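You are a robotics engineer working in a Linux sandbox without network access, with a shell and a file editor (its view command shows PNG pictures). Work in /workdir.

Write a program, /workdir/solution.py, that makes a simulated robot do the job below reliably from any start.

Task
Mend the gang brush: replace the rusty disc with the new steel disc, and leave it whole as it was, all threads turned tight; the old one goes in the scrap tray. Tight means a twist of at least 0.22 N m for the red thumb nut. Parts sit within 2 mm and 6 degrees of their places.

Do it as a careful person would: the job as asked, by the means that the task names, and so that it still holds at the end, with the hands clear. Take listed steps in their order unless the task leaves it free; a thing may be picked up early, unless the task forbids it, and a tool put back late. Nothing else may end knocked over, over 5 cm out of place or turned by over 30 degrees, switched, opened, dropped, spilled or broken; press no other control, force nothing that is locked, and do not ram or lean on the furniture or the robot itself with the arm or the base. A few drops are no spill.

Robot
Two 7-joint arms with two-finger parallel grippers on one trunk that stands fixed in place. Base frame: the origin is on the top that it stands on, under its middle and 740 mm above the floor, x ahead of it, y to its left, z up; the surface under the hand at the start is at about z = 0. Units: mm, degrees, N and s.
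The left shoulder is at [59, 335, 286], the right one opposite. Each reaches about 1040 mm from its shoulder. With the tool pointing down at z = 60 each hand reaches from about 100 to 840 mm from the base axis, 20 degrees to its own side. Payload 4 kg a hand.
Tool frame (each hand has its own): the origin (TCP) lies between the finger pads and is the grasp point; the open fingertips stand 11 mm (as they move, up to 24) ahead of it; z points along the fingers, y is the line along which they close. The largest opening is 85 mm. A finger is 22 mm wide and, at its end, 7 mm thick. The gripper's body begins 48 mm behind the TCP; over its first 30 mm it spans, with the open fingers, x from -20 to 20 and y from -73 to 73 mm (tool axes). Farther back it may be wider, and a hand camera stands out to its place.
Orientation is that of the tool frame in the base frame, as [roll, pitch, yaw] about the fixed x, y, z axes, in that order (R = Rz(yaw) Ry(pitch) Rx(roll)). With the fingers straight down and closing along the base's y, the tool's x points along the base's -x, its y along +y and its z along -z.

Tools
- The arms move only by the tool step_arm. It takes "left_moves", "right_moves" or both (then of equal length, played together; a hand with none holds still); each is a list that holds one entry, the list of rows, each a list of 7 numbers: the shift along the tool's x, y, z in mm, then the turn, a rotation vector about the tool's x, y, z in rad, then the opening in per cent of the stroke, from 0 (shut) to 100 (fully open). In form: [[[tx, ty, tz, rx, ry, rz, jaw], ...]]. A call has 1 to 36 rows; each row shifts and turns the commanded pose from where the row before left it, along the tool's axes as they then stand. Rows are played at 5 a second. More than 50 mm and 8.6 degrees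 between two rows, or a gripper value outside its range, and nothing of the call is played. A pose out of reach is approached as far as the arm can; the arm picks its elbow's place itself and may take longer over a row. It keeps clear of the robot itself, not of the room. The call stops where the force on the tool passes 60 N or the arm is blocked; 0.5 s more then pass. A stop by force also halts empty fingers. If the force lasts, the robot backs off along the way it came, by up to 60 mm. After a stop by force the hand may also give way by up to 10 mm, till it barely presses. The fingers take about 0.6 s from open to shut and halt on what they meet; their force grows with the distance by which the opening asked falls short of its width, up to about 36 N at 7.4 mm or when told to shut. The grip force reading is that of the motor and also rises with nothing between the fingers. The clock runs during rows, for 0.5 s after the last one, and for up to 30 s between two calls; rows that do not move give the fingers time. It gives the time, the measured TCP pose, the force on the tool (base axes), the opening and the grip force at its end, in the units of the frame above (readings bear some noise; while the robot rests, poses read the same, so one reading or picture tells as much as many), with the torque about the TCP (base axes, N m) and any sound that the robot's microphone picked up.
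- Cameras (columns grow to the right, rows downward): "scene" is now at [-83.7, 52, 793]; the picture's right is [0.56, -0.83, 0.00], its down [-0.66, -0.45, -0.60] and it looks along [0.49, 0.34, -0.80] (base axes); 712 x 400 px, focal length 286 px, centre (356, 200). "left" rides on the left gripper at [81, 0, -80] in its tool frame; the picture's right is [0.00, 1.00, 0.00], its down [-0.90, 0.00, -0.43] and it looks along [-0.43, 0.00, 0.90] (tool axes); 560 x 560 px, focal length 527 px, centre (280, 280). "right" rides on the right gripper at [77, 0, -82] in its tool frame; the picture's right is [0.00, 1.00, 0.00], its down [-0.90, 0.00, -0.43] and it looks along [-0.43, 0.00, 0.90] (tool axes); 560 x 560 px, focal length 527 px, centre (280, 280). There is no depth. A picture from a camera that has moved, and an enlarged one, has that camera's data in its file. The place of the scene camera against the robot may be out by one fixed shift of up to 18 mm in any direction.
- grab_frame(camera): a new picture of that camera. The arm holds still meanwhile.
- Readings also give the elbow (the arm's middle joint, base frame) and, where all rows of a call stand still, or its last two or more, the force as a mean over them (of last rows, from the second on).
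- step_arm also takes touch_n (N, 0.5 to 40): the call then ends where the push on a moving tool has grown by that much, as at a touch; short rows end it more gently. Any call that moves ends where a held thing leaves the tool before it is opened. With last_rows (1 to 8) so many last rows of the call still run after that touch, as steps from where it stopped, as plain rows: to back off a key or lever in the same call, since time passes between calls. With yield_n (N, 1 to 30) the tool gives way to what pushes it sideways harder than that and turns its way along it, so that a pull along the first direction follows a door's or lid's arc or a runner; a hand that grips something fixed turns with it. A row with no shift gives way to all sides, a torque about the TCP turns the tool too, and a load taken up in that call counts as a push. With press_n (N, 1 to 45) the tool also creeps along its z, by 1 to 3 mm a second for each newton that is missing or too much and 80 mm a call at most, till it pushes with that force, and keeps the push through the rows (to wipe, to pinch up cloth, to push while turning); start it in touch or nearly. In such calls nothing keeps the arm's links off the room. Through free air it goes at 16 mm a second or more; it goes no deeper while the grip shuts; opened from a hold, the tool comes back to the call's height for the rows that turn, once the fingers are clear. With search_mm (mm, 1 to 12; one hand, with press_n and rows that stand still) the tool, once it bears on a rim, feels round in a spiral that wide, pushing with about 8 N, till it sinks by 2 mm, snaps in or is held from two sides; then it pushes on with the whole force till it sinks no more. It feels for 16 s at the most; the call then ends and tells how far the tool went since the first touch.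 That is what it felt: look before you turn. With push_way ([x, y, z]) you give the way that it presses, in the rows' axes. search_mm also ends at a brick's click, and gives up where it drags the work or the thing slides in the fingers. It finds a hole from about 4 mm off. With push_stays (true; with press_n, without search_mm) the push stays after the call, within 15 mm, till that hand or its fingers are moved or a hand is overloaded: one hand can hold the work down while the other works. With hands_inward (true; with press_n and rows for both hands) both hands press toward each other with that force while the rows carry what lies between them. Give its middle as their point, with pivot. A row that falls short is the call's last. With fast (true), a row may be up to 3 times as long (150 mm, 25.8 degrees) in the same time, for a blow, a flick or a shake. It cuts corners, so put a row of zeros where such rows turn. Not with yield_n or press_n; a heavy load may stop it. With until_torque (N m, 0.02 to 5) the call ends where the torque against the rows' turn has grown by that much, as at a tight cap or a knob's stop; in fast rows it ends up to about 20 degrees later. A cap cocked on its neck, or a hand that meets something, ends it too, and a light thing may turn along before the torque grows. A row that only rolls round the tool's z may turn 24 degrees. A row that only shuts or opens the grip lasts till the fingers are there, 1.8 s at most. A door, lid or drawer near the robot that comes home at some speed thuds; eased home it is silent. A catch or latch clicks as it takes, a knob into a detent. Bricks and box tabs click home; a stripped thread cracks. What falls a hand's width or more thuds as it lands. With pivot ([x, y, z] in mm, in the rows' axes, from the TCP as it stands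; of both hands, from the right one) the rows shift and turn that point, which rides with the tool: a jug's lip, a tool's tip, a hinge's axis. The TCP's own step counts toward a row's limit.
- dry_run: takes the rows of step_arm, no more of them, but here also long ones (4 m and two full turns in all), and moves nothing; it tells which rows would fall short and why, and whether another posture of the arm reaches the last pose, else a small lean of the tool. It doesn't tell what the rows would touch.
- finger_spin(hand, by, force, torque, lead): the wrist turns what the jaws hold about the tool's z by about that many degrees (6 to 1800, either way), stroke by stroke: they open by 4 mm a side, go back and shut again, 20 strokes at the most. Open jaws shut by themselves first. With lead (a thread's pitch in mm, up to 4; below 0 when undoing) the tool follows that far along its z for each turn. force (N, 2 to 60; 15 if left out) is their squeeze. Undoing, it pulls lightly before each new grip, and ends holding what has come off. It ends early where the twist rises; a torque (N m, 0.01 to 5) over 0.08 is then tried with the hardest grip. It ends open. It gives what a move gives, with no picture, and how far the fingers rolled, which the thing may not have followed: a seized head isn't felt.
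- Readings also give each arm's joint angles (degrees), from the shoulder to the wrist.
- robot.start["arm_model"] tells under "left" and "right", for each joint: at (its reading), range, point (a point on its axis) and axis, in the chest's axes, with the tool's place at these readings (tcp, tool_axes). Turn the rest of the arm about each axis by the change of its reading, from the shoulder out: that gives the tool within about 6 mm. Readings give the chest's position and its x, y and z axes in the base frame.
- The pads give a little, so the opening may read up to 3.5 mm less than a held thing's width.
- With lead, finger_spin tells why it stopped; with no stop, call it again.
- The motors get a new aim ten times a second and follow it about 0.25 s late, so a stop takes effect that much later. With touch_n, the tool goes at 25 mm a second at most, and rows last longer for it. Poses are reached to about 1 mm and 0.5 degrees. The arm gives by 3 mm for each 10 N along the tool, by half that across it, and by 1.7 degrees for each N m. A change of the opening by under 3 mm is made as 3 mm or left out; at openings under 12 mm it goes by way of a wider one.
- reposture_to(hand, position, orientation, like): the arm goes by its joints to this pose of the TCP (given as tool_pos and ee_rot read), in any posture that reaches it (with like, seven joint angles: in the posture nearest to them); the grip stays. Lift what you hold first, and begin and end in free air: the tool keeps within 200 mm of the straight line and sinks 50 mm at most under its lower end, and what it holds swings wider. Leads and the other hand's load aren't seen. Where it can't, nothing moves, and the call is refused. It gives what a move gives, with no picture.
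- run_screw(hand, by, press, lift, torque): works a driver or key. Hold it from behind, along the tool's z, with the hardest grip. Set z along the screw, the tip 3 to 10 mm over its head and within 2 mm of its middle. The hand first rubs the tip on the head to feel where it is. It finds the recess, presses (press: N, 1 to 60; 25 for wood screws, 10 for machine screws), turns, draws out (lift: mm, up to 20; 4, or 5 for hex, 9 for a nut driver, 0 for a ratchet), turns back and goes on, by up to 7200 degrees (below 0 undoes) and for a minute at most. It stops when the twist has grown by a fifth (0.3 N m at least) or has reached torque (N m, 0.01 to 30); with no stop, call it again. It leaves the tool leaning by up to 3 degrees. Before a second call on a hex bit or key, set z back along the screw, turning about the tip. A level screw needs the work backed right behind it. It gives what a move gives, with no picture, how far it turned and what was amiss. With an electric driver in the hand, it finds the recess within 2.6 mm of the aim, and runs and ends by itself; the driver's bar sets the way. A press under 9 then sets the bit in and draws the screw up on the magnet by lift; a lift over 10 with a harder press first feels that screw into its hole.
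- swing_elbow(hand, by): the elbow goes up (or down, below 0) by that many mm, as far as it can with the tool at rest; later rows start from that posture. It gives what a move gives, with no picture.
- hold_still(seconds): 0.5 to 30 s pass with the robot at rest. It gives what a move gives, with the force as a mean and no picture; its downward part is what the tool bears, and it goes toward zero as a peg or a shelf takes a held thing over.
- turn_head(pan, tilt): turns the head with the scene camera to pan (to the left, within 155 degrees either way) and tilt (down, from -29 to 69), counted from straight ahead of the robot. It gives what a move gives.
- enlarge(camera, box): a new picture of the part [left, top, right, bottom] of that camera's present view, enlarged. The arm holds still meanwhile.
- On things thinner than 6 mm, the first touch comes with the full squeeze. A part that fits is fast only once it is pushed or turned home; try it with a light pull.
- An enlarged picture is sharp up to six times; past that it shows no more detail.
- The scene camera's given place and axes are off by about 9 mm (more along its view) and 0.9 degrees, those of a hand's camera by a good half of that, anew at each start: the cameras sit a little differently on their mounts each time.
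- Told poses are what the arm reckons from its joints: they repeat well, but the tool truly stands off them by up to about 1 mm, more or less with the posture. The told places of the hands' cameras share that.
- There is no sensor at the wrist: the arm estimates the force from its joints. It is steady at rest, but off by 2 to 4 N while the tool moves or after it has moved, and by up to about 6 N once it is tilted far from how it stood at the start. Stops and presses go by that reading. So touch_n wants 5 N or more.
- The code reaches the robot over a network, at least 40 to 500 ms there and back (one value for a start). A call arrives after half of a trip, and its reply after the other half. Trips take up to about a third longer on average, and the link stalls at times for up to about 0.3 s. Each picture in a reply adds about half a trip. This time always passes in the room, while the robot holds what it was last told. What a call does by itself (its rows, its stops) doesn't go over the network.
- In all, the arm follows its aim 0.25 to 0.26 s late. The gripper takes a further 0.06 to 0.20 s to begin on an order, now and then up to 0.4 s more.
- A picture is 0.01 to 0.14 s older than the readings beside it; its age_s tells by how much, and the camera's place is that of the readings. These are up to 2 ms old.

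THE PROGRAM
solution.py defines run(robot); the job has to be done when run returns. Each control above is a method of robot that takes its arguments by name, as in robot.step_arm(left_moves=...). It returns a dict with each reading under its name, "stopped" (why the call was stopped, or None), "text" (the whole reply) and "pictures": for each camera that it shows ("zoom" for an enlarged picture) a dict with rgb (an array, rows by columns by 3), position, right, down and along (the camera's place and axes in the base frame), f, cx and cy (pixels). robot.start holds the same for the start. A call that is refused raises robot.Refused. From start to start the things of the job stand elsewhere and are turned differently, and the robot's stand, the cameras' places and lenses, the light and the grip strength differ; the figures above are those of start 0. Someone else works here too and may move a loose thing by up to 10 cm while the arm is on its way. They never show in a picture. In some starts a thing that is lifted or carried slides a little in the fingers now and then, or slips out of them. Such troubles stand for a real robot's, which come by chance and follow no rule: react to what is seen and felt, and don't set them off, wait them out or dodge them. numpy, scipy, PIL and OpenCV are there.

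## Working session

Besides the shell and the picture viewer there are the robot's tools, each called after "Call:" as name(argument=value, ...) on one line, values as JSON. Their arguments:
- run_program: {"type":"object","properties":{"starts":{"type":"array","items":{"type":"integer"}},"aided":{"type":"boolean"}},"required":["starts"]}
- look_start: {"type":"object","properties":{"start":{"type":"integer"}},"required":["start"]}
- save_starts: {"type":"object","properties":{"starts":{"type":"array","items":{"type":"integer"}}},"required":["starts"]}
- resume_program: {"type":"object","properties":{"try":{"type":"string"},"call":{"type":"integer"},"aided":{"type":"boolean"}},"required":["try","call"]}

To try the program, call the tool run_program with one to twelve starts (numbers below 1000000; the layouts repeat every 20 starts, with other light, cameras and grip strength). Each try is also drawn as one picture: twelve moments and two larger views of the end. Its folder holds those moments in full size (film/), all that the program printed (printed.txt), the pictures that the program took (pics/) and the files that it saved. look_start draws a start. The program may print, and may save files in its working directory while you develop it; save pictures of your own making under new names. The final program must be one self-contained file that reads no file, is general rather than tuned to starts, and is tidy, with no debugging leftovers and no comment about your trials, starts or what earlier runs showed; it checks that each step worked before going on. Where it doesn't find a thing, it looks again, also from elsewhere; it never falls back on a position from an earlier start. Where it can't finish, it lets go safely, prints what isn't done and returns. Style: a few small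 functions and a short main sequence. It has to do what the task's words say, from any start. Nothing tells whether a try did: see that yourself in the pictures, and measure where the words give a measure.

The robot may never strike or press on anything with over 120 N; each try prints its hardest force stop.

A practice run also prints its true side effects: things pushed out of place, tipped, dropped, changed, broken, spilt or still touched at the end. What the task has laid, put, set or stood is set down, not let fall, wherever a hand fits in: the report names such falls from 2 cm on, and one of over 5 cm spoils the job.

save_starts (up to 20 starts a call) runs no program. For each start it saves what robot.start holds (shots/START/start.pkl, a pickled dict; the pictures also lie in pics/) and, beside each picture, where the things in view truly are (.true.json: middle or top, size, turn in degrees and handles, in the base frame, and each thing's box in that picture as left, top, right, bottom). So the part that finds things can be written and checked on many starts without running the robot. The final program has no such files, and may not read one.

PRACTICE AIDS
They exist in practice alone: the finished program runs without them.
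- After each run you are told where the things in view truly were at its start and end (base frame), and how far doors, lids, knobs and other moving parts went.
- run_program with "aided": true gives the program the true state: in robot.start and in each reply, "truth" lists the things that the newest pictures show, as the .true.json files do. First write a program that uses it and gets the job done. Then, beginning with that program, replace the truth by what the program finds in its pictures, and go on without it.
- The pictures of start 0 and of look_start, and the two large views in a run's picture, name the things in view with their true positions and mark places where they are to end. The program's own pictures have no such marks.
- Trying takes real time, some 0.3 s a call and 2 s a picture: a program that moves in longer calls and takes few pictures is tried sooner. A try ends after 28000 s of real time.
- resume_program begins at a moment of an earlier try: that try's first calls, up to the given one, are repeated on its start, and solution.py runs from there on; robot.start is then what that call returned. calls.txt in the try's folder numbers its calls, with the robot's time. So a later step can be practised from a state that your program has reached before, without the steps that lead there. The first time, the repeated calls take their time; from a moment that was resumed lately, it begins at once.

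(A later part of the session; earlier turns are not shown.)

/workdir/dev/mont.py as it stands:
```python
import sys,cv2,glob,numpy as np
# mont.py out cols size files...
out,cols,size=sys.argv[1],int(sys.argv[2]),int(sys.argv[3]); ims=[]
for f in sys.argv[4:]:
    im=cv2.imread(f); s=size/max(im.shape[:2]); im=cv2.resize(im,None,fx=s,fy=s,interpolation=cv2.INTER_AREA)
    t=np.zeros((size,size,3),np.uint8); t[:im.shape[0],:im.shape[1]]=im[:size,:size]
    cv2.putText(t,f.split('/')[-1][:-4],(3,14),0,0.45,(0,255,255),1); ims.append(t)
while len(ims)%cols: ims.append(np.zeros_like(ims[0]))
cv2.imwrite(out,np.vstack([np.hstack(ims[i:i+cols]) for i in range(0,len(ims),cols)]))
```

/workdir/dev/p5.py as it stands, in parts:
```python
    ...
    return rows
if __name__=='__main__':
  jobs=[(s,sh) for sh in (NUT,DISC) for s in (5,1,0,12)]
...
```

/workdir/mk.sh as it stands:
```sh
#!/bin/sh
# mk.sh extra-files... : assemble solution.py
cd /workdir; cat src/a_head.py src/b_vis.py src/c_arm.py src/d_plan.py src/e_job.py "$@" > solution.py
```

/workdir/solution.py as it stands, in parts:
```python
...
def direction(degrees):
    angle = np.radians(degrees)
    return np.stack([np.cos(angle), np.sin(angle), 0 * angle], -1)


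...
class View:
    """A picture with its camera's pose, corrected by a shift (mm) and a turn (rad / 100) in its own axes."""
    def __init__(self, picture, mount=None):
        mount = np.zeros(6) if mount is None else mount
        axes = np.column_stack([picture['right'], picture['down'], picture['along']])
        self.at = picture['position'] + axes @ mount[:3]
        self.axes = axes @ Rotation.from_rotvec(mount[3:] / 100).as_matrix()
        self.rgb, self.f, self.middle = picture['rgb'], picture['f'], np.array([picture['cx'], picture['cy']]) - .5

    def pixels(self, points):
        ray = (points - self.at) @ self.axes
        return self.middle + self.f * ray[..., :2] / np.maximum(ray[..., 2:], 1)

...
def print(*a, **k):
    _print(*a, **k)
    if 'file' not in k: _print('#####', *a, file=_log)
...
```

Call:
run_program(starts=[35,7,8,9,16,18,19], aided=true)

```text
start 35: the program ran to its end; ended at 31138 s after 13329 calls; force stops 0; side effects: none; picture: runs/025_start35/film.png
truly, at the start (base frame, mm): steel disc middle [44.0, 140.0, 6.0], turned 71.0 degrees; brass disc middle [148.0, 247.0, 82.0], turned -135.0 degrees; steel disc middle [148.0, 247.0, 106.0], turned -135.0 degrees; red thumb nut middle [148.0, 247.0, 122.0], turned -135.0 degrees; rusty disc middle [148.0, 247.0, 58.0], turned -135.0 degrees; scrap top [255.0, 424.0, 4.0], turned -135.0 degrees; leaflet middle [340.0, 6.0, 133.0], turned -136.0 degrees; seal carton middle [438.0, 608.0, 10.0], turned -51.0 degrees; brass impeller middle [523.0, 523.0, 9.0], turned -135.0 degrees; scrap tray middle [255.0, 424.0, 15.0], turned -135.0 degrees
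truly, at the end (base frame, mm): steel disc middle [44.0, 140.0, 6.0], turned 71.0 degrees; brass disc middle [148.0, 247.0, 82.0], turned -135.0 degrees; steel disc middle [148.0, 247.0, 106.0], turned -135.0 degrees; red thumb nut middle [149.0, 247.0, 131.0], turned -118.0 degrees; rusty disc middle [148.0, 247.0, 58.0], turned -135.0 degrees; scrap top [255.0, 424.0, 4.0], turned -135.0 degrees
nut: it does not come off
nut: it does not come off
nut: it does not come off
nut: it does not come off
nut: it does not come off
nut: it does not come off
nut: it does not come off
nut: it does not come off
nut: it does not come off
nut: it does not come off
nut: it does not come off
nut: it does not come off
nut: it does not come off
nut: it does not come off
nut: it does not come off
nut: it does not come off
nut: it does not come off
nut: it does not come off
nut: it does not come off
nut: it does not come off
nut: it does not come off
nut: it does not come off
nut: it does not come off
nut: it does not come off
Not done: the nut did not get to the bench. nut: spindle; new disc: bench;

start 7: the program ran to its end; ended at 1343 s after 579 calls; force stops 0; side effects: none; picture: runs/025_start7/film.png
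truly, at the start (base frame, mm): steel disc middle [2.0, 248.0, 6.0], turned 79.0 degrees; brass disc middle [184.0, 283.0, 82.0], turned -135.0 degrees; steel disc middle [184.0, 283.0, 106.0], turned -135.0 degrees; red thumb nut middle [184.0, 283.0, 122.0], turned -135.0 degrees; rusty disc middle [184.0, 283.0, 58.0], turned -135.0 degrees; scrap top [290.0, 460.0, 4.0], turned -135.0 degrees; leaflet middle [468.0, 114.0, 133.0], turned -144.0 degrees; seal carton middle [474.0, 643.0, 10.0], turned -51.0 degrees; brass impeller middle [559.0, 559.0, 9.0], turned -135.0 degrees; scrap tray middle [290.0, 460.0, 15.0], turned -135.0 degrees; brown mailer right inner wall middle [578.0, 703.0, 2.0], turned to 0.0 degrees (shut 90.0, open 0.0); brown mailer right wall top middle [603.0, 727.0, 2.0], turned to 0.0 degrees (shut 90.0, open 0.0)
truly, at the end (base frame, mm): steel disc middle [184.0, 283.0, 58.0], turned 77.0 degrees; brass disc middle [184.0, 283.0, 82.0], turned -137.0 degrees; steel disc middle [184.0, 283.0, 106.0], turned -137.0 degrees; red thumb nut middle [184.0, 283.0, 122.0], turned -97.0 degrees; rusty disc middle [289.0, 461.0, 10.0], turned -145.0 degrees; scrap top [290.0, 460.0, 4.0], turned -135.0 degrees
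truly, parts that move: brown mailer right inner wall turns from 90 (shut) to 0 (open) degrees: 0 at the start, 0 to 0 on the way, 0 at the end; brown mailer right wall top turns from 90 (shut) to 0 (open) degrees: 0 at the start, 0 to 0 on the way, 0 at the end; brown mailer right outer wall turns from 90 (shut) to 0 (open) degrees: -0 at the start, -0 to -0 on the way, -0 at the end
nut: the fingers do not hold it
nut: reposture_to was refused: it found no way there; nothing moved
The brush is mended.

start 8: the program ran to its end; ended at 1255 s after 572 calls; force stops 0; side effects: none; picture: runs/025_start8/film.png
truly, at the start (base frame, mm): steel disc middle [111.0, 64.0, 6.0], turned -144.0 degrees; brass disc middle [184.0, 283.0, 82.0], turned -135.0 degrees; steel disc middle [184.0, 283.0, 106.0], turned -135.0 degrees; red thumb nut middle [184.0, 283.0, 122.0], turned -135.0 degrees; rusty disc middle [184.0, 283.0, 58.0], turned -135.0 degrees; scrap top [290.0, 460.0, 4.0], turned -135.0 degrees; leaflet middle [462.0, 100.0, 133.0], turned -119.0 degrees; scrap tray middle [290.0, 460.0, 15.0], turned -135.0 degrees; seal carton middle [474.0, 643.0, 10.0], turned -51.0 degrees; brass impeller middle [559.0, 559.0, 9.0], turned -135.0 degrees
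truly, at the end (base frame, mm): steel disc middle [184.0, 283.0, 58.0], turned 123.0 degrees; brass disc middle [184.0, 283.0, 82.0], turned -136.0 degrees; steel disc middle [184.0, 283.0, 106.0], turned -136.0 degrees; red thumb nut middle [184.0, 283.0, 122.0], turned -159.0 degrees; rusty disc middle [288.0, 461.0, 10.0], turned -145.0 degrees; scrap top [290.0, 460.0, 4.0], turned -135.0 degrees
truly, parts that move: brown mailer right inner wall turns from 90 (shut) to 0 (open) degrees: 0 at the start, 0 to 0 on the way, 0 at the end; brown mailer right wall top turns from 90 (shut) to 0 (open) degrees: 0 at the start, 0 to 0 on the way, 0 at the end
new disc: it is not where it was
nut: reposture_to was refused: it found no way there; nothing moved
The brush is mended.

start 9: the program ran to its end; ended at 1288 s after 582 calls; force stops 0; side effects: none; picture: runs/025_start9/film.png
truly, at the start (base frame, mm): steel disc middle [91.0, 175.0, 6.0], turned 62.0 degrees; brass disc middle [184.0, 283.0, 82.0], turned -135.0 degrees; steel disc middle [184.0, 283.0, 106.0], turned -135.0 degrees; red thumb nut middle [184.0, 283.0, 122.0], turned -135.0 degrees; rusty disc middle [184.0, 283.0, 58.0], turned -135.0 degrees; scrap top [290.0, 460.0, 4.0], turned -135.0 degrees; leaflet middle [406.0, 181.0, 133.0], turned -133.0 degrees; scrap tray middle [290.0, 460.0, 15.0], turned -135.0 degrees; brass impeller middle [559.0, 559.0, 9.0], turned -135.0 degrees; seal carton middle [474.0, 643.0, 10.0], turned -51.0 degrees; brown mailer right inner wall middle [578.0, 703.0, 2.0], turned to 0.0 degrees (shut 90.0, open 0.0)
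truly, at the end (base frame, mm): steel disc middle [184.0, 283.0, 58.0], turned 32.0 degrees; brass disc middle [184.0, 283.0, 82.0], turned -136.0 degrees; steel disc middle [184.0, 283.0, 106.0], turned -137.0 degrees; red thumb nut middle [184.0, 283.0, 122.0], turned 151.0 degrees; rusty disc middle [288.0, 460.0, 10.0], turned 164.0 degrees; scrap top [290.0, 460.0, 4.0], turned -135.0 degrees
truly, parts that move: brown mailer right inner wall turns from 90 (shut) to 0 (open) degrees: 0 at the start, 0 to 0 on the way, 0 at the end; brown mailer right wall top turns from 90 (shut) to 0 (open) degrees: 0 at the start, 0 to 0 on the way, 0 at the end
brass disc: it did not come down on its place
nut: reposture_to was refused: it found no way there; nothing moved
The brush is mended.

start 16: the program ran to its end; ended at 657 s after 277 calls; force stops 0; side effects: none; picture: runs/025_start16/film.png
truly, at the start (base frame, mm): steel disc middle [82.0, 231.0, 6.0], turned -37.0 degrees; brass disc middle [255.0, 354.0, 82.0], turned -135.0 degrees; steel disc middle [255.0, 354.0, 106.0], turned -135.0 degrees; red thumb nut middle [255.0, 354.0, 122.0], turned -135.0 degrees; rusty disc middle [255.0, 354.0, 58.0], turned -135.0 degrees; scrap top [361.0, 530.0, 4.0], turned -135.0 degrees; leaflet middle [399.0, 97.0, 133.0], turned -145.0 degrees; scrap tray middle [361.0, 530.0, 15.0], turned -135.0 degrees; brass impeller middle [629.0, 629.0, 9.0], turned -135.0 degrees
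truly, at the end (base frame, mm): steel disc middle [82.0, 231.0, 6.0], turned -37.0 degrees; brass disc middle [255.0, 354.0, 82.0], turned -135.0 degrees; steel disc middle [255.0, 354.0, 106.0], turned -135.0 degrees; red thumb nut middle [255.0, 354.0, 122.0], turned -135.0 degrees; rusty disc middle [255.0, 354.0, 58.0], turned -135.0 degrees; scrap top [361.0, 530.0, 4.0], turned -135.0 degrees
truly, parts that move: brown mailer right inner wall turns from 90 (shut) to 0 (open) degrees: 0 at the start, 0 to 0 on the way, 0 at the end; brown mailer right wall top turns from 90 (shut) to 0 (open) degrees: 0 at the start, 0 to 0 on the way, 0 at the end; brown mailer right outer wall turns from 90 (shut) to 0 (open) degrees: -0 at the start, -0 to -0 on the way, -0 at the end; brown mailer right back ear turns from 90 (shut) to 0 (open) degrees: 0 at the start, 0 to 0 on the way, 0 at the end; brown mailer right front ear turns from 90 (shut) to 0 (open) degrees: -0 at the start, -0 to -0 on the way, -0 at the end
Not done: the new disc is nowhere to be seen.

start 18: the program ran to its end; ended at 1160 s after 536 calls; force stops 0; side effects: none; picture: runs/025_start18/film.png
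truly, at the start (base frame, mm): steel disc middle [206.0, 378.0, 6.0], turned 38.0 degrees; brass disc middle [325.0, 424.0, 82.0], turned -135.0 degrees; steel disc middle [325.0, 424.0, 106.0], turned -135.0 degrees; red thumb nut middle [325.0, 424.0, 122.0], turned -135.0 degrees; rusty disc middle [325.0, 424.0, 58.0], turned -135.0 degrees; scrap top [431.0, 601.0, 4.0], turned -135.0 degrees; scrap tray middle [431.0, 601.0, 15.0], turned -135.0 degrees; leaflet middle [541.0, 342.0, 133.0], turned -123.0 degrees
truly, at the end (base frame, mm): steel disc middle [325.0, 424.0, 58.0], turned -112.0 degrees; brass disc middle [325.0, 424.0, 82.0], turned -135.0 degrees; steel disc middle [325.0, 424.0, 106.0], turned -135.0 degrees; red thumb nut middle [325.0, 424.0, 122.0], turned -124.0 degrees; rusty disc middle [430.0, 600.0, 10.0], turned -135.0 degrees; scrap top [431.0, 601.0, 4.0], turned -135.0 degrees
truly, parts that move: brown mailer right inner wall turns from 90 (shut) to 0 (open) degrees: 0 at the start, 0 to 0 on the way, 0 at the end; brown mailer right outer wall turns from 90 (shut) to 0 (open) degrees: -0 at the start, -0 to -0 on the way, -0 at the end
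The brush is mended.

start 19: the program ran to its end; ended at 1408 s after 596 calls; force stops 0; side effects: none; picture: runs/025_start19/film.png
truly, at the start (base frame, mm): steel disc middle [98.0, 191.0, 6.0], turned -128.0 degrees; brass disc middle [184.0, 283.0, 82.0], turned -135.0 degrees; steel disc middle [184.0, 283.0, 106.0], turned -135.0 degrees; red thumb nut middle [184.0, 283.0, 122.0], turned -135.0 degrees; rusty disc middle [184.0, 283.0, 58.0], turned -135.0 degrees; scrap top [290.0, 460.0, 4.0], turned -135.0 degrees; leaflet middle [408.0, 195.0, 133.0], turned -142.0 degrees; scrap tray middle [290.0, 460.0, 15.0], turned -135.0 degrees; seal carton middle [474.0, 643.0, 10.0], turned -51.0 degrees; brass impeller middle [559.0, 559.0, 9.0], turned -135.0 degrees
truly, at the end (base frame, mm): steel disc middle [184.0, 283.0, 58.0], turned -138.0 degrees; brass disc middle [184.0, 283.0, 82.0], turned -134.0 degrees; steel disc middle [184.0, 283.0, 106.0], turned -135.0 degrees; red thumb nut middle [184.0, 283.0, 122.0], turned -110.0 degrees; rusty disc middle [289.0, 463.0, 10.0], turned 155.0 degrees; scrap top [290.0, 460.0, 4.0], turned -135.0 degrees
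truly, parts that move: brown mailer right inner wall turns from 90 (shut) to 0 (open) degrees: 0 at the start, 0 to 0 on the way, 0 at the end; brown mailer right wall top turns from 90 (shut) to 0 (open) degrees: 0 at the start, 0 to 0 on the way, 0 at the end; brown mailer right outer wall turns from 90 (shut) to 0 (open) degrees: -0 at the start, -0 to -0 on the way, -0 at the end
nut: reposture_to was refused: it found no way there; nothing moved
The brush is mended.
```

```bash
cd /workdir; grep -n 'fing ' runs/025_start35/log.txt | head -60 | cut -c1-215
```

```text
34:29 68.0 (84) fing r stroke [148.8 247.4 142.8] F [ 1.4  0.1 -0.4] o 50.5 q [ 75  46 -12  70   9  65 -87] rolled -80.0 2
42:37 88.8 (113) fing r stroke [148.4 247.6 141.9] F [ 2.4  1.2 -0.4] o 50.5 q [ 74  46 -15  69  12  66 -69] rolled -100.0 2
50:45 110.0 (136) fing r stroke [147.9 247.5 143.1] F [ 0.7  0.3 -0.5] o 50.5 q [ 74  46 -15  69  12  66 -69] rolled -100.0 2
58:53 130.7 (157) fing r stroke [148.2 247.5 143.1] F [ 1.9  0.3 -0.1] o 48.6 q [ 76  46 -10  69   8  66 -87] rolled -80.0 2
68:63 154.8 (179) fing r stroke [148.2 247.7 144. ] F [ 0.8 -0.1  0.2] o 50.5 q [ 74  46 -15  69  12  66 -69] rolled -100.0 2
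76:71 175.4 (205) fing r stroke [147.7 247.6 143.5] F [ 1.8  1.9 -0.7] o 48.6 q [ 76  46 -11  69   9  66 -87] rolled -80.0 2
84:79 195.8 (233) fing r stroke [147.9 247.7 143.4] F [ 1.2 -0.6  0.4] o 50.5 q [ 76  46 -10  69   8  66 -86] rolled -80.0 2
94:89 219.2 (258) fing r stroke [148.2 247.6 144.1] F [-0.6  1.2 -0.1] o 50.9 q [ 76  46 -11  69   8  66 -87] rolled -80.0 2
102:97 239.2 (274) fing r stroke [148.3 247.7 144.2] F [0.5 0.3 0.7] o 48.6 q [ 76  46 -11  69   8  66 -87] rolled -80.0 2
112:107 263.0 (290) fing r stroke [148.5 247.8 145. ] F [ 1.1 -1.3  0. ] o 50.5 q [ 74  46 -15  69  12  67 -69] rolled -100.0 2
120:115 283.9 (305) fing r stroke [148.1 247.6 145.5] F [ 1.7  0.2 -0.8] o 48.6 q [ 74  46 -15  69  12  67 -69] rolled -100.0 2
128:123 304.8 (319) fing r stroke [148.3 247.7 146. ] F [ 1.  -0.3 -0.5] o 50.9 q [ 76  46 -10  69   8  66 -87] rolled -80.0 2
138:133 327.9 (344) fing r stroke [148.2 247.3 145.9] F [ 1.7 -0.4  0.1] o 48.6 q [ 76  46 -10  69   8  66 -87] rolled -80.0 2
148:143 352.0 (375) fing r stroke [148.5 247.8 146.7] F [2.  1.  0.2] o 50.5 q [ 74  46 -15  69  12  67 -69] rolled -100.0 2
156:151 373.1 (393) fing r stroke [147.7 247.3 146.9] F [0.7 0.8 0.2] o 48.6 q [ 74  46 -15  68  12  67 -69] rolled -100.0 2
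164:159 393.9 (408) fing r stroke [148.3 247.6 147.6] F [ 0.9 -0.6 -0.3] o 50.5 q [ 76  46 -11  69   8  67 -87] rolled -80.0 2
172:167 414.4 (425) fing r stroke [148.1 247.4 147.6] F [0.8 0.5 0.7] o 48.6 q [ 74  46 -14  69  11  67 -69] rolled -100.0 2
180:175 435.8 (440) fing r stroke [148.1 247.5 148.2] F [ 1.6 -1.4  1. ] o 50.5 q [ 74  46 -15  69  12  67 -69] rolled -100.0 2
188:183 456.5 (455) fing r stroke [148.3 247.6 148.1] F [ 1.9 -0.6 -1.1] o 50.5 q [ 76  46 -11  68   9  67 -87] rolled -80.0 2
198:193 479.8 (476) fing r stroke [148.2 247.4 149.1] F [ 0.8  0.  -0.2] o 50.9 q [ 74  46 -14  69  11  67 -68] rolled -100.0 2
206:201 500.7 (498) fing r stroke [148.2 247.5 149.1] F [ 0.1 -0.2  0.3] o 50.5 q [ 74  46 -14  68  11  67 -69] rolled -100.0 2
214:209 521.6 (514) fing r stroke [148.4 247.5 150.4] F [ 2.2 -0.2  0. ] o 48.6 q [ 74  46 -14  68  11  67 -69] rolled -100.0 2
222:217 542.7 (532) fing r stroke [148.3 247.2 150.3] F [2.7 1.4 0.2] o 50.5 q [ 74  46 -15  68  12  68 -69] rolled -100.0 2
230:225 563.5 (545) fing r stroke [148.  247.7 150.8] F [ 1.8 -0.4  0.2] o 50.5 q [ 74  46 -15  68  12  67 -69] rolled -100.0 2
238:233 583.9 (559) fing r stroke [148.2 247.2 150.8] F [1.7 0.1 0. ] o 48.6 q [ 76  45 -11  68   9  67 -87] rolled -80.0 2
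246:241 604.3 (573) fing r stroke [148.6 246.9 151.3] F [2.  0.5 0.5] o 50.9 q [ 74  46 -15  68  12  67 -69] rolled -100.0 2
254:249 625.1 (591) fing r stroke [148.5 246.8 150.7] F [ 1.1  1.3 -0.7] o 48.6 q [ 74  46 -15  68  11  67 -69] rolled -100.0 2
262:257 646.2 (613) fing r stroke [148.7 247.8 151. ] F [0.2 1.  0.2] o 50.5 q [ 74  46 -14  68  11  67 -69] rolled -100.0 2
270:265 666.8 (633) fing r stroke [148.5 247.4 151.3] F [ 1.3  0.7 -0.2] o 50.5 q [ 74  46 -15  68  12  68 -69] rolled -100.0 2
278:273 687.5 (650) fing r stroke [148.3 247.1 150.5] F [ 1.2 -0.8  0.9] o 48.6 q [ 74  46 -14  68  11  67 -68] rolled -100.0 2
286:281 708.6 (668) fing r stroke [148.6 247.4 150.6] F [ 1.8 -0.1  0.2] o 50.5 q [ 74  46 -14  68  11  67 -68] rolled -100.0 2
294:289 729.4 (690) fing r stroke [148.3 247.3 150.7] F [ 0.3 -0.1  0.7] o 50.9 q [ 74  46 -14  69  11  67 -69] rolled -100.0 2
302:297 750.5 (712) fing r stroke [148.  247.6 150.6] F [ 1.5 -0.1  0.7] o 48.6 q [ 74  46 -15  68  11  67 -69] rolled -100.0 2
310:305 771.3 (729) fing r stroke [148.1 247.6 150.7] F [ 2.   0.  -1.1] o 50.5 q [ 76  45 -11  68   8  67 -87] rolled -80.0 2
320:315 794.1 (751) fing r stroke [148.4 247.6 150.8] F [ 0.  -0.4 -0.5] o 48.6 q [ 76  46 -12  68   9  67 -87] rolled -80.0 2
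330:325 817.2 (771) fing r stroke [148.4 247.5 151. ] F [ 1.7 -0.6  0.5] o 50.9 q [ 74  46 -14  68  11  67 -68] rolled -100.0 2
338:333 838.1 (786) fing r stroke [148.3 247.3 151. ] F [ 0.5 -0.1 -0.9] o 48.6 q [ 74  46 -15  68  11  67 -69] rolled -100.0 2
346:341 859.2 (802) fing r stroke [148.1 247.2 151. ] F [ 2.5  0.  -0.6] o 50.5 q [ 74  46 -14  68  11  67 -69] rolled -100.0 2
354:349 880.1 (817) fing r stroke [148.  247.2 150.5] F [ 1.8 -1.5 -0.6] o 50.9 q [ 74  46 -14  69  11  67 -68] rolled -100.0 2
362:357 900.9 (841) fing r stroke [147.8 247.4 151.4] F [ 3.1 -0.2 -0.6] o 48.6 q [ 74  46 -14  68  11  68 -68] rolled -100.0 2
370:365 921.5 (862) fing r stroke [148.  247.5 150.8] F [ 1.8 -0.3  0.4] o 50.5 q [ 76  45 -11  68   8  67 -87] rolled -80.0 2
380:375 944.2 (881) fing r stroke [148.2 247.5 150.9] F [ 1.7 -0.5  1. ] o 48.6 q [ 76  45 -11  68   9  67 -87] rolled -80.0 2
388:383 964.7 (898) fing r stroke [148.1 247.2 150.8] F [1.4 0.9 0. ] o 50.9 q [ 74  46 -15  68  12  67 -69] rolled -100.0 2
396:391 985.7 (920) fing r stroke [148.2 247.3 150.8] F [ 2.5 -0.9 -1.2] o 48.6 q [ 74  46 -15  68  12  67 -69] rolled -100.0 2
404:399 1006.2 (934) fing r stroke [148.4 247.5 151.1] F [ 0.7 -2.  -1.1] o 50.5 q [ 74  46 -14  68  11  67 -68] rolled -100.0 2
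412:407 1027.0 (947) fing r stroke [148.5 247.3 150.6] F [1.7 0.8 0.3] o 50.9 q [ 74  46 -15  68  11  67 -69] rolled -100.0 2
420:415 1047.7 (960) fing r stroke [148.3 246.7 151.2] F [ 1.6  0.9 -0.5] o 48.6 q [ 74  46 -15  68  11  68 -69] rolled -100.0 2
428:423 1068.6 (979) fing r stroke [148.2 247.  151.2] F [ 0.5 -0.6 -0.3] o 50.5 q [ 74  46 -14  68  11  67 -68] rolled -100.0 2
436:431 1089.7 (994) fing r stroke [148.3 247.2 150.9] F [ 2.5 -1.7  0.2] o 50.9 q [ 74  46 -14  68  11  67 -69] rolled -100.0 2
444:439 1110.5 (1008) fing r stroke [148.3 247.3 150.7] F [0.6 0.2 0.1] o 48.6 q [ 74  46 -15  68  11  67 -68] rolled -100.0 2
452:447 1131.7 (1021) fing r stroke [148.1 247.6 150.6] F [ 2.4  1.4 -0.6] o 50.5 q [ 74  46 -15  68  12  67 -69] rolled -100.0 2
460:455 1152.2 (1034) fing r stroke [148.2 247.6 150.8] F [ 1.5  0.8 -2.5] o 50.5 q [ 76  45 -10  68   8  67 -86] rolled -80.0 2
468:463 1172.1 (1048) fing r stroke [148.2 247.1 151. ] F [2.2 0.  0.3] o 50.9 q [ 76  45 -11  68   8  67 -87] rolled -80.0 2
478:473 1195.7 (1072) fing r stroke [148.6 246.9 151. ] F [ 0.8  0.5 -0.8] o 48.6 q [ 74  46 -15  68  12  68 -69] rolled -100.0 2
486:481 1216.8 (1093) fing r stroke [148.5 247.1 150.6] F [ 1.3  0.2 -1. ] o 50.9 q [ 74  46 -14  68  11  67 -68] rolled -100.0 2
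494:489 1237.6 (1112) fing r stroke [148.6 247.3 150.6] F [ 0.4  1.3 -0.6] o 50.5 q [ 74  46 -15  68  12  67 -69] rolled -100.0 2
502:497 1258.5 (1132) fing r stroke [148.3 247.3 150.7] F [ 1.   0.  -1.3] o 48.6 q [ 74  46 -15  68  11  67 -68] rolled -100.0 2
510:505 1279.7 (1151) fing r stroke [148.3 247.4 151.5] F [ 1.5 -0.8 -0.6] o 50.9 q [ 74  46 -15  68  12  68 -69] rolled -100.0 2
518:513 1300.6 (1170) fing r stroke [148.5 247.5 150.5] F [ 1.6 -0.4 -0.3] o 50.5 q [ 74  46 -14  68  11  67 -69] rolled -100.0 2
526:521 1321.4 (1191) fing r stroke [148.7 247.1 150.9] F [ 1.   0.9 -0.7] o 48.6 q [ 74  46 -14  68  11  67 -68] rolled -100.0 2
```

```bash
cd /workdir && head -60 runs/025_start16/log.txt | cut -c1-200
```

```text
1 2.2 (3) step r survey>overview>rise [373.6  47.7 340.1] F [1.6 1.2 0. ] o 85.1 q [ 50  25   0  68   0  87 130]
2 3.1 (4) step l survey>overview>rise [431.7 454.2 366.9] F [0. 0. 0.] o 85.1 q [  21   13   51   85  -10   87 -150]
3 6.7 (6) repo l survey>overview [316.3 739.7 402.9] F [-0.1 -1.9 -0.3] o 85.1 q [ -31   14   35   76   -7   78 -100]
4 10.2 (9) repo l survey>overview [ -3.2 891.9 464.9] F [-0.8 -0.3 -1. ] o 85.1 q [-80  15  21  68  -5  69 -49]
5 13.7 (11) repo l survey>overview [-386.1  777.4  555.2] F [-0.6 -0.9 -0.6] o 85.1 q [-133   15    4   60   -2   60    1]
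6 17.9 (14) repo r survey>overview [412.5  93.6 501.3] F [ 0.5  1.4 -0.8] o 85.1 q [52 12  3 64 -1 74 66]
7 22.2 (17) repo r survey>overview [406.1  84.3 708.5] F [-0.1 -0.5 -1.1] o 85.1 q [51  0  1 60  0 60  0]
8 23.6 (18) turn r survey>overview [406.2  84.3 708.5] F [ 0.  -0.5 -1.1] o 85.1 q [51  0  1 60  0 60  0]
9 pic scene survey>overview ('steel di', 82, 231, 6, 0) ('brass di', 255, 354, 82, 0) ('steel di', 255, 354, 106, 0) ('red thum', 255, 354, 122, 0) ('rusty di', 255, 354, 58, 0)
10 27.7 (23) repo r survey>search>look_at>travel [464.8 203.6 492.2] F [ 2.4 -1.3 -0.7] o 85.1 q [ 65  14   4  87  45  27 -43]
11 31.0 (25) repo r survey>search>look_at>travel [210.6 245.6 179.9] F [0.6 0.2 0.7] o 85.1 q [ 72  28  -1 112  91  -4 -85]
12 pic right survey>search>look_at ('scrap tr', 361, 530, 15, 0)
      find 34 red [230. 350. 132.] 170 -> [24.3  4.5] 0.65
13 36.7 (34) repo r survey>search>look_at>travel [249.1 350.1 180.2] F [ 1.4 -0.5  1. ] o 85.1 q [ 84  41   1  85  50  27 -73]
14 pic right survey>search>look_at
      find 34 red [254.3 354.5 132. ] 10 -> [0.2 0.2] 0.89
15 pic right survey
16 40.1 (40) repo r survey>look_at>travel [201.2 262.5 180.1] F [ 0.3 -0.7  0.6] o 85.1 q [ 84  30   0 107  72  16 -90]
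17 pic right survey>look_at
      find 34 red [254.6 354.7 132. ] 10 -> [-0.2 -0.2] 0.79
18 42.2 (43) repo r survey>inspect_tray>look_at>travel [202.  270.7 244.9] F [ 0.7 -0.1  0.8] o 85.1 q [ 84  24  -1 107  71  17 -89]
19 45.8 (46) repo r survey>inspect_tray>look_at>travel [289.5 419.2 261.1] F [ 1.4 -0.7 -1.4] o 85.1 q [ 77  42   0  72  27  25 -38]
20 47.1 (48) repo r survey>inspect_tray>look_at>travel [287.6 413.2 180.6] F [ 0.  -0.3 -0.2] o 85.1 q [ 78  48   0  72  27  25 -38]
21 pic right survey>inspect_tray>look_at
22 51.4 (53) repo r survey>search>look_at>travel [107.7 125.5 179.9] F [0.  0.4 1.1] o 85.1 q [ 68  16  -6 134  67 -17 -44]
23 pic right survey>search>look_at
      find 55 grey [ 90. 230.  12.] 170 -> None -0.00
24 54.9 (58) repo r survey>search>look_at>travel [ 87.4 225.4 179.5] F [ 1.4  0.5 -0.1] o 85.1 q [ 77  25  -4 118  83 -11 -67]
25 pic right survey>search>look_at
      find 55 grey [ 70. 330.  12.] 170 -> None -0.00
26 58.0 (63) repo r survey>search>look_at>travel [ 41.8 158.4 180.7] F [-1.4  0.8  2.3] o 85.1 q [ 74  21  -2 125  96 -26 -60]
27 pic right survey>search>look_at
      find 55 grey [-10. 250.  12.] 170 -> None -0.00
28 61.4 (67) repo r survey>search>look_at>travel [189.2 143.4 179.4] F [ 1.5 -0.5  0. ] o 85.1 q [ 65  19   0 129  72 -17 -51]
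29 pic right survey>search>look_at
      find 55 grey [190. 250.  12.] 170 -> None -0.00
30 64.2 (72) repo r survey>search>look_at>travel [193.3 150.7 230.8] F [ 0.1  0.7 -1.8] o 85.1 q [ 66  13   2 129  74 -17 -54]
31 66.9 (75) repo r survey>search>look_at>travel [128.3  46.  214.2] F [0.5 0.3 2.7] o 85.1 q [ 54   8   5 137 105 -40 -45]
32 68.2 (76) repo r survey>search>look_at>travel [122.2  38.6 179.4] F [-0.9 -0.3  0.7] o 85.1 q [ 50  14   0 137 105 -39 -45]
33 pic right survey>search>look_at
      find 55 grey [ 70. 130.  12.] 170 -> None -0.00
34 71.0 (81) repo r survey>search>look_at>travel [128.1  45.8 214. ] F [0.1 2.4 0.5] o 85.1 q [ 50   8   0 137 105 -39 -45]
35 74.0 (84) repo r survey>search>look_at>travel [173.9 180.3 271.2] F [-0.6  1.5  2.2] o 85.1 q [ 51  32  -1  90 129 -72 -44]
36 77.2 (87) repo r survey>search>look_at>travel [279.1 175.8 236. ] F [-1.1  2.3  2.7] o 85.1 q [  53   55    2   43  152 -107  -42]
37 78.4 (88) repo r survey>search>look_at>travel [274.  169.  180.2] F [-0.9  0.7  2.1] o 85.1 q [  53   61    3   43  151 -107  -42]
38 pic right survey>search>look_at
      find 55 grey [170. 150.  12.] 170 -> None -0.00
39 82.9 (94) repo r survey>search>look_at>travel [250.6 281.8 180.3] F [0.7 2.4 0.8] o 85.1 q [ 56  49   3  69 134 -67 -73]
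40 pic right survey>search>look_at
      find 55 grey [170. 350.  12.] 170 -> None -0.00
41 86.6 (99) repo r survey>search>look_at>travel [ 74.6 149.9 180.1] F [-0.5  0.4  3.2] o 85.1 q [ 66  41   0  86 143 -76 -49]
42 pic right survey>search>look_at
      find 55 grey [-30. 150.  12.] 170 -> None -0.00
43 90.6 (104) repo r survey>search>look_at>travel [159.2 118.5 210.2] F [-1.9  2.4  2.7] o 85.1 q [ 54  43   0  79 144 -89 -22]
44 94.3 (108) repo r survey>search>look_at>travel [304.6 287.6 392.7] F [0.1 0.9 0.6] o 85.1 q [ 46  50   2  40 121 -96 -76]
45 96.3 (109) repo r survey>search>look_at>travel [181.2 377.6 179.3] F [-0.9  0.1  1.9] o 85.1 q [ 65  61   3  42 136 -78 -84]
46 pic right survey>search>look_at
      find 55 grey [ 90. 430.  12.] 170 -> None -0.00
47 100.3 (114) repo r survey>search>look_at>travel [294.9 303.3 188.2] F [-0.4  0.8  1.2] o 85.1 q [ 53  64   2  36 139 -91 -57]
48 103.9 (118) repo r survey>search>look_at>travel [212.8 403.9 341.8] F [0.8 2.  1.8] o 85.1 q [ 64  36   0  81 102 -38 -87]
```

```bash
cd /workdir && for s in 7 8 18; do grep -n 'fing ' runs/025_start$s/log.txt | grep -B3 'come off' | cut -c1-260; echo; done; sed -n '236,256p' runs/025_start35/log.txt | cut -c1-220; grep -B3 -A6 'REFUSED' runs/025_start8/log.txt | cut -c1-220 | tail -32
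```

```text
148:143 429.7 (430) fing r stroke [184.  283.3 149.1] F [ 0.1  0.2 -1.2] o 50.6 q [ 69  53 -23  56  19  74  -9] rolled -120.0 2
156:151 454.4 (453) fing r stroke [183.9 282.9 149.6] F [ 0.9 -0.9 -0.7] o 50.6 q [ 69  53 -24  56  20  74 -10] rolled -120.0 2
164:159 479.2 (477) fing r stroke [183.8 282.8 149.5] F [ 0.  -1.1  0.2] o 50.6 q [ 69  53 -23  56  19  74  -9] rolled -120.0 2
172:167 501.6 (492) fing r stroke [183.9 282.6 155.3] F [ 0.6 -1.  -1.7] o 33.6 q [ 69  52 -24  56  20  75  -9] rolled -120.0 2 STOP it has come off its thread and is still held

148:143 418.7 (433) fing r stroke [183.8 283.2 148.9] F [-0.8  1.3  1.3] o 48.6 q [ 69  53 -24  56  20  74 -10] rolled -120.0 2
156:151 443.4 (451) fing r stroke [184.  283.7 149.6] F [0.2 1.3 0.8] o 48.6 q [ 69  53 -23  56  19  74  -9] rolled -120.0 2
164:159 467.9 (473) fing r stroke [184.  283.6 149.4] F [-0.3  0.9  1.2] o 48.6 q [ 69  53 -24  56  20  75  -9] rolled -120.0 2
172:167 490.1 (497) fing r stroke [184.  283.2 155.6] F [ 1.1  1.  -0.2] o 32.6 q [ 69  53 -24  56  20  75 -10] rolled -120.0 2 STOP it has come off its thread and is still held

125:120 338.0 (355) fing l stroke [325.7 424.5 148.5] F [ 1.   1.3 -0.3] o 50.8 q [   8   12   33  130  -10   40 -149] rolled -160.0 2
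134:129 365.2 (376) fing l stroke [324.6 424.4 149.4] F [1.5 0.6 0.1] o 48.8 q [   6   11   30  130   -9   41 -150] rolled -160.0 2
143:138 392.6 (395) fing l stroke [325.6 424.4 149.4] F [-0.8  1.6 -0.4] o 50.5 q [   6   11   30  130   -9   41 -150] rolled -160.0 2
152:147 417.5 (413) fing l stroke [324.5 424.5 155.6] F [ 0.7  0.8 -1.8] o 34.0 q [   9   10   33  129   -8   42 -150] rolled -160.0 2 STOP it has come off its thread and is still held

231 574.3 (551) step r stroke [148.3 248.1 180.4] F [ 0.3  0.8 -1. ] o 46.4 q [  82   43    3   66   -2   71 -160]
232 576.4 (552) step r stroke [148.1 247.6 150.9] F [0.7 1.1 0.4] o 46.4 q [  82   45    1   68   -1   67 -161]
233 583.9 (559) fing r stroke [148.2 247.2 150.8] F [1.7 0.1 0. ] o 48.6 q [ 76  45 -11  68   9  67 -87] rolled -80.0 2
234 585.3 (560) step r stroke>grip [148.2 247.2 150.7] F [1.7 0.1 0. ] o 46.0 q [ 76  45 -11  68   9  67 -87]
235 586.3 (560) step r stroke>rise [148.3 247.4 180.1] F [ 3.1 -0.8  0.7] o 46.0 q [ 76  44 -11  66   8  71 -86]
236 589.8 (563) repo r stroke>travel [146.9 246.6 179. ] F [ 0.9 -1.2  0.6] o 46.0 q [  79   43   -5   66    4   71 -123]
237 592.6 (564) repo r stroke>travel [147.2 247.7 180.5] F [ 2.8 -0.5  0.5] o 46.0 q [  82   43    1   66   -1   71 -161]
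238 593.5 (565) step r stroke>grip [147.2 247.8 180.6] F [ 2.8 -0.5  0.5] o 46.0 q [  82   43    1   66   -1   71 -161]
239 594.5 (566) step r stroke [148.1 247.  180.4] F [2.3 0.2 0.4] o 46.0 q [  82   43    1   66   -1   71 -161]
240 596.4 (567) step r stroke [148.2 247.6 150.4] F [1.9 0.6 0. ] o 46.0 q [  82   45    1   69   -1   67 -160]
241 604.3 (573) fing r stroke [148.6 246.9 151.3] F [2.  0.5 0.5] o 50.9 q [ 74  46 -15  68  12  67 -69] rolled -100.0 2
242 605.4 (574) step r stroke>grip [148.6 246.9 151.2] F [1.9 0.5 0.5] o 46.7 q [ 74  46 -15  68  12  67 -69]
243 606.4 (575) step r stroke>rise [148.  246.6 179.6] F [ 2.5 -0.2  0.4] o 46.4 q [ 74  44 -15  66  11  71 -68]
244 610.1 (577) repo r stroke>travel [147.6 245.5 178.7] F [ 2.3  1.4 -1.1] o 46.7 q [  78   43   -6   66    5   71 -114]
245 613.4 (579) repo r stroke>travel [147.  247.  180.5] F [ 0.9  1.8 -0.6] o 46.7 q [  82   43    1   66   -1   71 -160]
246 614.3 (580) step r stroke>grip [146.9 247.  180.1] F [ 0.9  1.8 -0.7] o 46.7 q [  82   43    1   66   -1   71 -160]
247 615.3 (580) step r stroke [148.6 247.2 180.1] F [ 0.   1.5 -1.1] o 46.7 q [  82   43    1   66   -1   71 -160]
248 617.2 (582) step r stroke [148.6 246.5 149.8] F [ 0.7 -0.1 -0.4] o 46.4 q [  82   45    1   69   -1   67 -160]
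249 625.1 (591) fing r stroke [148.5 246.8 150.7] F [ 1.1  1.3 -0.7] o 48.6 q [ 74  46 -15  68  11  67 -69] rolled -100.0 2
250 626.6 (592) step r stroke>grip [148.5 246.8 150.7] F [ 1.2  1.4 -0.7] o 46.0 q [ 74  46 -15  68  11  67 -69]
251 627.5 (593) step r stroke>rise [148.2 246.5 180.1] F [ 1.6  0.1 -2.6] o 46.0 q [ 74  44 -15  66  11  71 -68]
      find 34 red [184.2 282.1 141. ] 4 -> [-0.2  0. ] 0.86
427 854.8 (906) repo r stroke>travel [168.5 283.  353.1] F [-0.3 -1.8  1.4] o 46.1 q [ 58  26  -3  83 -51  57  81]
428 858.3 (909) repo r stroke>travel [204.7 396.3 346.5] F [ 0.6 -3.   2.1] o 46.1 q [78 39 -1 52  0 58 41]
429 reposture_to REFUSED it found no way there; nothing moved [182.6 283.5 180. ] [78.5 49.4  0.  53.6  0.  77.1 41.5]
430 reposture_to REFUSED it found no way there; nothing moved [182.6 283.5 180. ] [78.5 49.4  0.  53.6  0.  77.1 41.5]
431 860.0 (910) repo r stroke>travel [195.5 346.1 254. ] F [-0.1 -0.4  1.3] o 46.1 q [78 44 -1 53  1 67 41]
432 reposture_to REFUSED it found no way there; nothing moved [182.6 283.5 180. ] [78.5 49.4  0.  53.6  0.  77.1 41.5]
433 861.3 (911) repo r stroke>travel [189.4 315.8 214.2] F [-1.2  0.5  1.2] o 46.1 q [78 47 -1 53  1 72 41]
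434 reposture_to REFUSED it found no way there; nothing moved [182.6 283.5 180. ] [78.5 49.4  0.  53.6  0.  77.1 41.5]
##### nut: reposture_to was refused: it found no way there; nothing moved
435 862.3 (912) step r regroup>rise [189.4 316.  214.1] F [-0.8  0.4  1.4] o 46.1 q [78 47 -1 53  1 72 41]
436 865.5 (915) repo r stroke>travel [182.7 283.8 180.2] F [-0.2  0.1  0.4] o 46.1 q [78 49 -1 54  0 76  1]
437 866.4 (916) step r stroke>grip [182.8 283.8 180.2] F [-0.2  0.1  0.4] o 46.1 q [78 49 -1 54  0 76  1]
438 867.3 (917) step r stroke [184.3 283.4 180.1] F [-0.3  0.   0.3] o 46.1 q [78 49 -1 54  0 76  1]
439 869.1 (918) step r stroke [183.8 282.8 150.1] F [0.5 0.5 0.5] o 46.1 q [78 50 -1 57  1 72  1]
```

```bash
cd /workdir && python dev/mont.py /tmp/m.png 2 560 $(ls runs/025_start16/pics | grep png | grep -v '^000' | sort -n | sed -n '2p;3p;7p;9p' | sed 's#^#runs/025_start16/pics/#')
```

```text
(no output)
```

View /tmp/m.png

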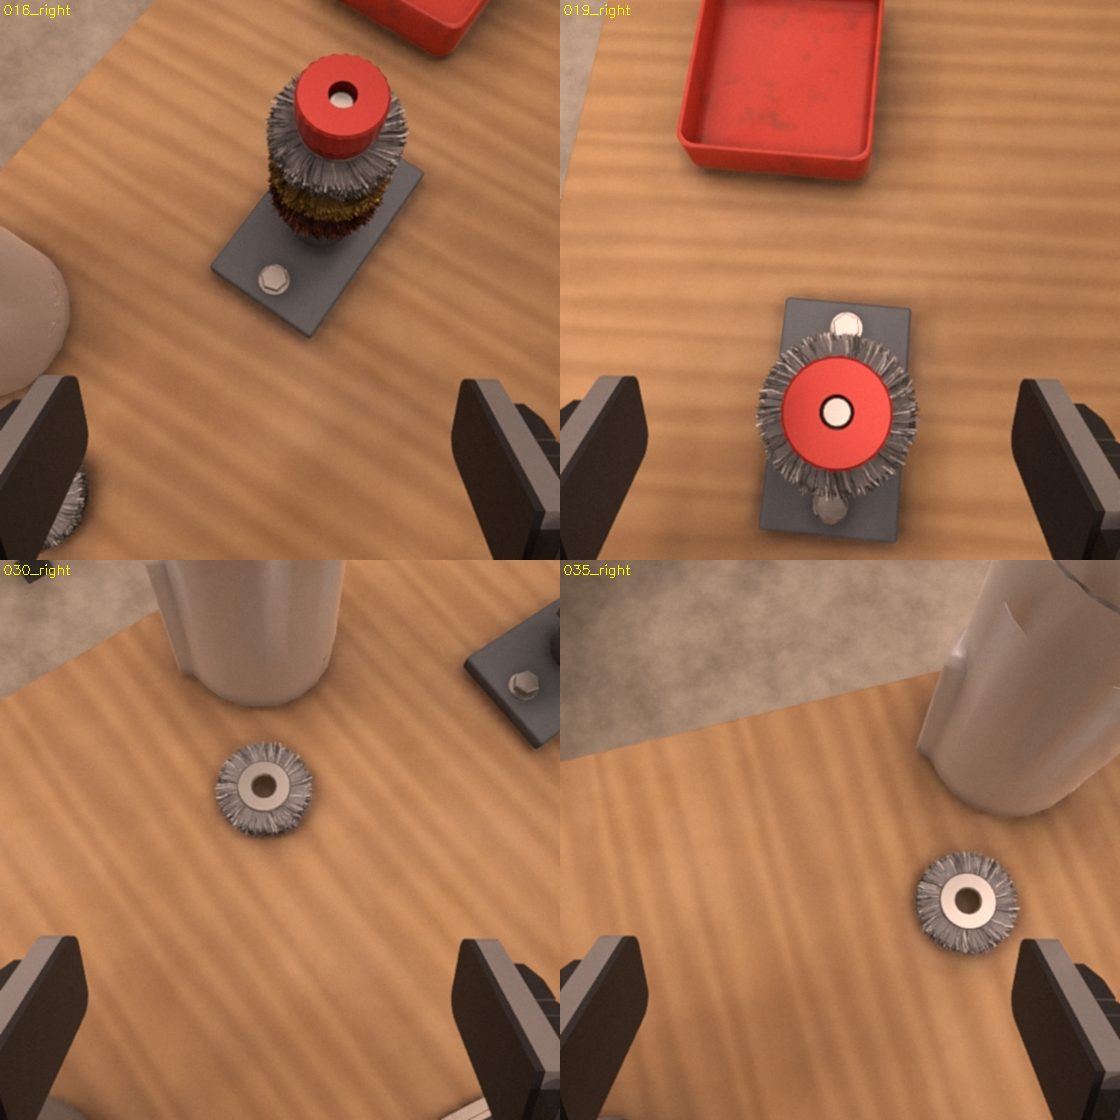

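```bash
cd /workdir && sh mk.sh && cat runs/025_start16/pics/030_right.json | head -c 600; echo; cat > dev/tints.py <<'E'
import sys; sys.path.insert(0,'/workdir')
from solution import *
import re,os,json,glob
from PIL import Image
np.set_printoptions(precision=2,suppress=True,linewidth=200,sign=' ',floatmode='fixed')
def load(p):
    j=json.load(open(p[:-4]+'.json')); j=j.get('camera',j) if isinstance(j.get('camera'),dict) else j
    j['rgb']=np.array(Image.open(p).convert('RGB')); 
    for k in ('position','right','down','along'): j[k]=np.array(j[k])
    return j
def finds(run):
    P=sorted([p for p in os.listdir(run+'/pics') if p.endswith('png') and not p.startswith('000')],key=lambda p:int(p.split('_')[0]))
    i=-1
    for l in open(run+'/log.txt'):
        if re.match(r'\d+ pic',l): i+=1
        m=re.match(r' +find (\d+) (\w+) \[(.*?)\] (\d+) -> \[(.*?)\] ',l)
        if m and i<len(P): yield run+'/pics/'+P[i],int(m[1]),m[2],np.array(m[3].split(),float)+[*np.array(m[5].split(),float),0]
def tint(rgb): return -np.diff(np.log(rgb+15.))
if __name__=='__main__':
  for run in sorted(glob.glob('/workdir/runs/0[12][0-9]_*')):
    if not os.path.exists(run+'/log.txt') or int(run[14:17])<19: continue
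    D={}
    F=list(finds(run))[:70]
    if 'start16' in run: F+=[(run+'/pics/030_right.png',55,'grey',np.array([82,231,12.]))]
    for p,w,c,at in F:
        j=load(p); v=View(j); cam=p.split('_')[-1][0]
        ring=at+.38*w*direction(np.arange(0,360,5))
        px=v.pixels(ring).round().astype(int).clip(0,559); t=tint(cv2.GaussianBlur(j['rgb'],(0,0),1)[px[:,1],px[:,0]]).mean(0)
        d=D.setdefault(cam,{})
        if w>12: d.setdefault(c[:2]+str(w),[]).append(t)
        d.setdefault('med',[]).append(np.median(tint(j['rgb'][::4,::4]).reshape(-1,2),0))
    for cam,d in D.items(): print(run[14:].replace('_start','/').ljust(6),cam,*['%s%s'%(k,np.median(d[k],0)) if k in d else ' '*17 for k in ('med','gr55','gr24','br55','ru55','re34')])
E
time python dev/tints.py
```

```text
{"position": [106.4, 132.7, 291.1], "right": [0.9849, 0.1731, 0.0055], "down": [0.169, -0.9535, -0.2495], "along": [-0.038, 0.2466, -0.9684], "f": 526.9, "cx": 280.0, "cy": 280.0, "age_s": 0.031}
019/0  r med[ 0.18  0.25] gr55[-0.00  0.00]                                                       re34[ 0.83  0.10]
019/0  l med[ 0.09  0.12] gr55[-0.01  0.02] gr24[ 0.10  0.17] br55[ 0.16  0.56] ru55[ 0.35  0.21] re34[ 0.56  0.06]
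019/1  r med[ 0.12  0.15] gr55[-0.05 -0.03] gr24[-0.05 -0.02] br55[ 0.15  0.57] ru55[ 0.29  0.14] re34[ 0.78  0.04]
019/12 l med[ 0.17  0.26] gr55[ 0.01  0.03] gr24[ 0.10  0.15] br55[ 0.18  0.54] ru55[ 0.32  0.17] re34[ 0.63  0.13]
019/2  l med[ 0.12  0.20] gr55[-0.07 -0.06] gr24[-0.03 -0.02] br55[ 0.14  0.56] ru55[ 0.27  0.11] re34[ 0.79  0.01]
019/5  r med[ 0.16  0.13] gr55[-0.02 -0.01] gr24[ 0.09  0.11] br55[ 0.19  0.59] ru55[ 0.32  0.17] re34[ 0.70  0.06]
019/6  r med[ 0.17  0.25] gr55[ 0.02  0.05] gr24[ 0.12  0.19] br55[ 0.19  0.53] ru55[ 0.31  0.18] re34[ 0.63  0.11]
020/10 l med[ 0.15  0.19] gr55[-0.04 -0.07] gr24[ 0.05  0.03] br55[ 0.17  0.54] ru55[ 0.30  0.11] re34[ 0.80  0.01]
020/13 l med[ 0.21  0.33] gr55[ 0.03  0.08] gr24[ 0.14  0.20] br55[ 0.21  0.60] ru55[ 0.35  0.24] re34[ 0.72  0.15]
020/14 r med[ 0.26  0.32] gr55[ 0.09  0.10] gr24[ 0.18  0.25] br55[ 0.28  0.66] ru55[ 0.43  0.27] re34[ 0.74  0.16]
020/15 r med[ 0.15  0.21] gr55[-0.02 -0.02] gr24[ 0.05  0.06] br55[ 0.18  0.61] ru55[ 0.30  0.14] re34[ 0.80  0.06]
020/17 r med[ 0.17  0.21] gr55[-0.03 -0.05]                                                       re34[ 0.82  0.03]
020/17 l med[ 0.16  0.19] gr55[-0.03 -0.07] gr24[ 0.07  0.06] br55[ 0.17  0.53] ru55[ 0.31  0.11] re34[ 0.70  0.02]
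020/3  l med[ 0.20  0.26] gr55[ 0.00 -0.01] gr24[ 0.04  0.04] br55[ 0.21  0.60] ru55[ 0.34  0.16] re34[ 0.85  0.06]
024/11 r med[ 0.17  0.24] gr55[-0.01  0.01] gr24[ 0.11  0.17] br55[ 0.18  0.52] ru55[ 0.30  0.15] re34[ 0.58  0.11]
024/13 l med[ 0.21  0.32] gr55[ 0.03  0.08] gr24[ 0.14  0.21] br55[ 0.21  0.62] ru55[ 0.35  0.24] re34[ 0.65  0.17]
024/15 r med[ 0.17  0.25] gr55[-0.02 -0.02]                                                       re34[ 0.80  0.07]
024/22 l med[ 0.18  0.25] gr55[-0.01 -0.01] gr24[-0.01 -0.01] br55[ 0.19  0.61] ru55[ 0.32  0.16] re34[ 0.84  0.06]
024/25 r med[ 0.25  0.25] gr55[ 0.07  0.03] gr24[ 0.16  0.14] br55[ 0.28  0.64] ru55[ 0.41  0.20] re34[ 0.91  0.12]
024/4  r med[ 0.20  0.29] gr55[ 0.03  0.05] gr24[ 0.12  0.17] br55[ 0.23  0.66] ru55[ 0.37  0.22] re34[ 0.79  0.16]
025/16 r med[ 0.33  0.34] gr55[ 0.14  0.07]                                                       re34[ 0.96  0.14]
025/18 l med[ 0.20  0.21] gr55[ 0.01 -0.05] gr24[ 0.09  0.05] br55[ 0.21  0.56] ru55[ 0.35  0.13] re34[ 0.83  0.05]
025/19 r med[ 0.19  0.25] gr55[ 0.01  0.02] gr24[ 0.12  0.15] br55[ 0.21  0.60] ru55[ 0.36  0.20] re34[ 0.68  0.07]
025/35 r med[ 0.22  0.30] gr55[ 0.03  0.04]                                                       re34[ 0.68  0.14]
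025/7  r med[ 0.15  0.18] gr55[-0.03 -0.02] gr24[ 0.06  0.09] br55[ 0.18  0.59] ru55[ 0.30  0.15] re34[ 0.73  0.06]
025/8  r med[ 0.12  0.11] gr55[-0.03 -0.01] gr24[ 0.06  0.10] br55[ 0.15  0.49] ru55[ 0.26  0.12] re34[ 0.58  0.03]
025/9  r med[ 0.17  0.23] gr55[-0.01 -0.01] gr24[ 0.11  0.13] br55[ 0.20  0.60] ru55[ 0.35  0.18] re34[ 0.62  0.10]
real	0m37.150s
user	0m29.270s
sys	0m3.019s
```

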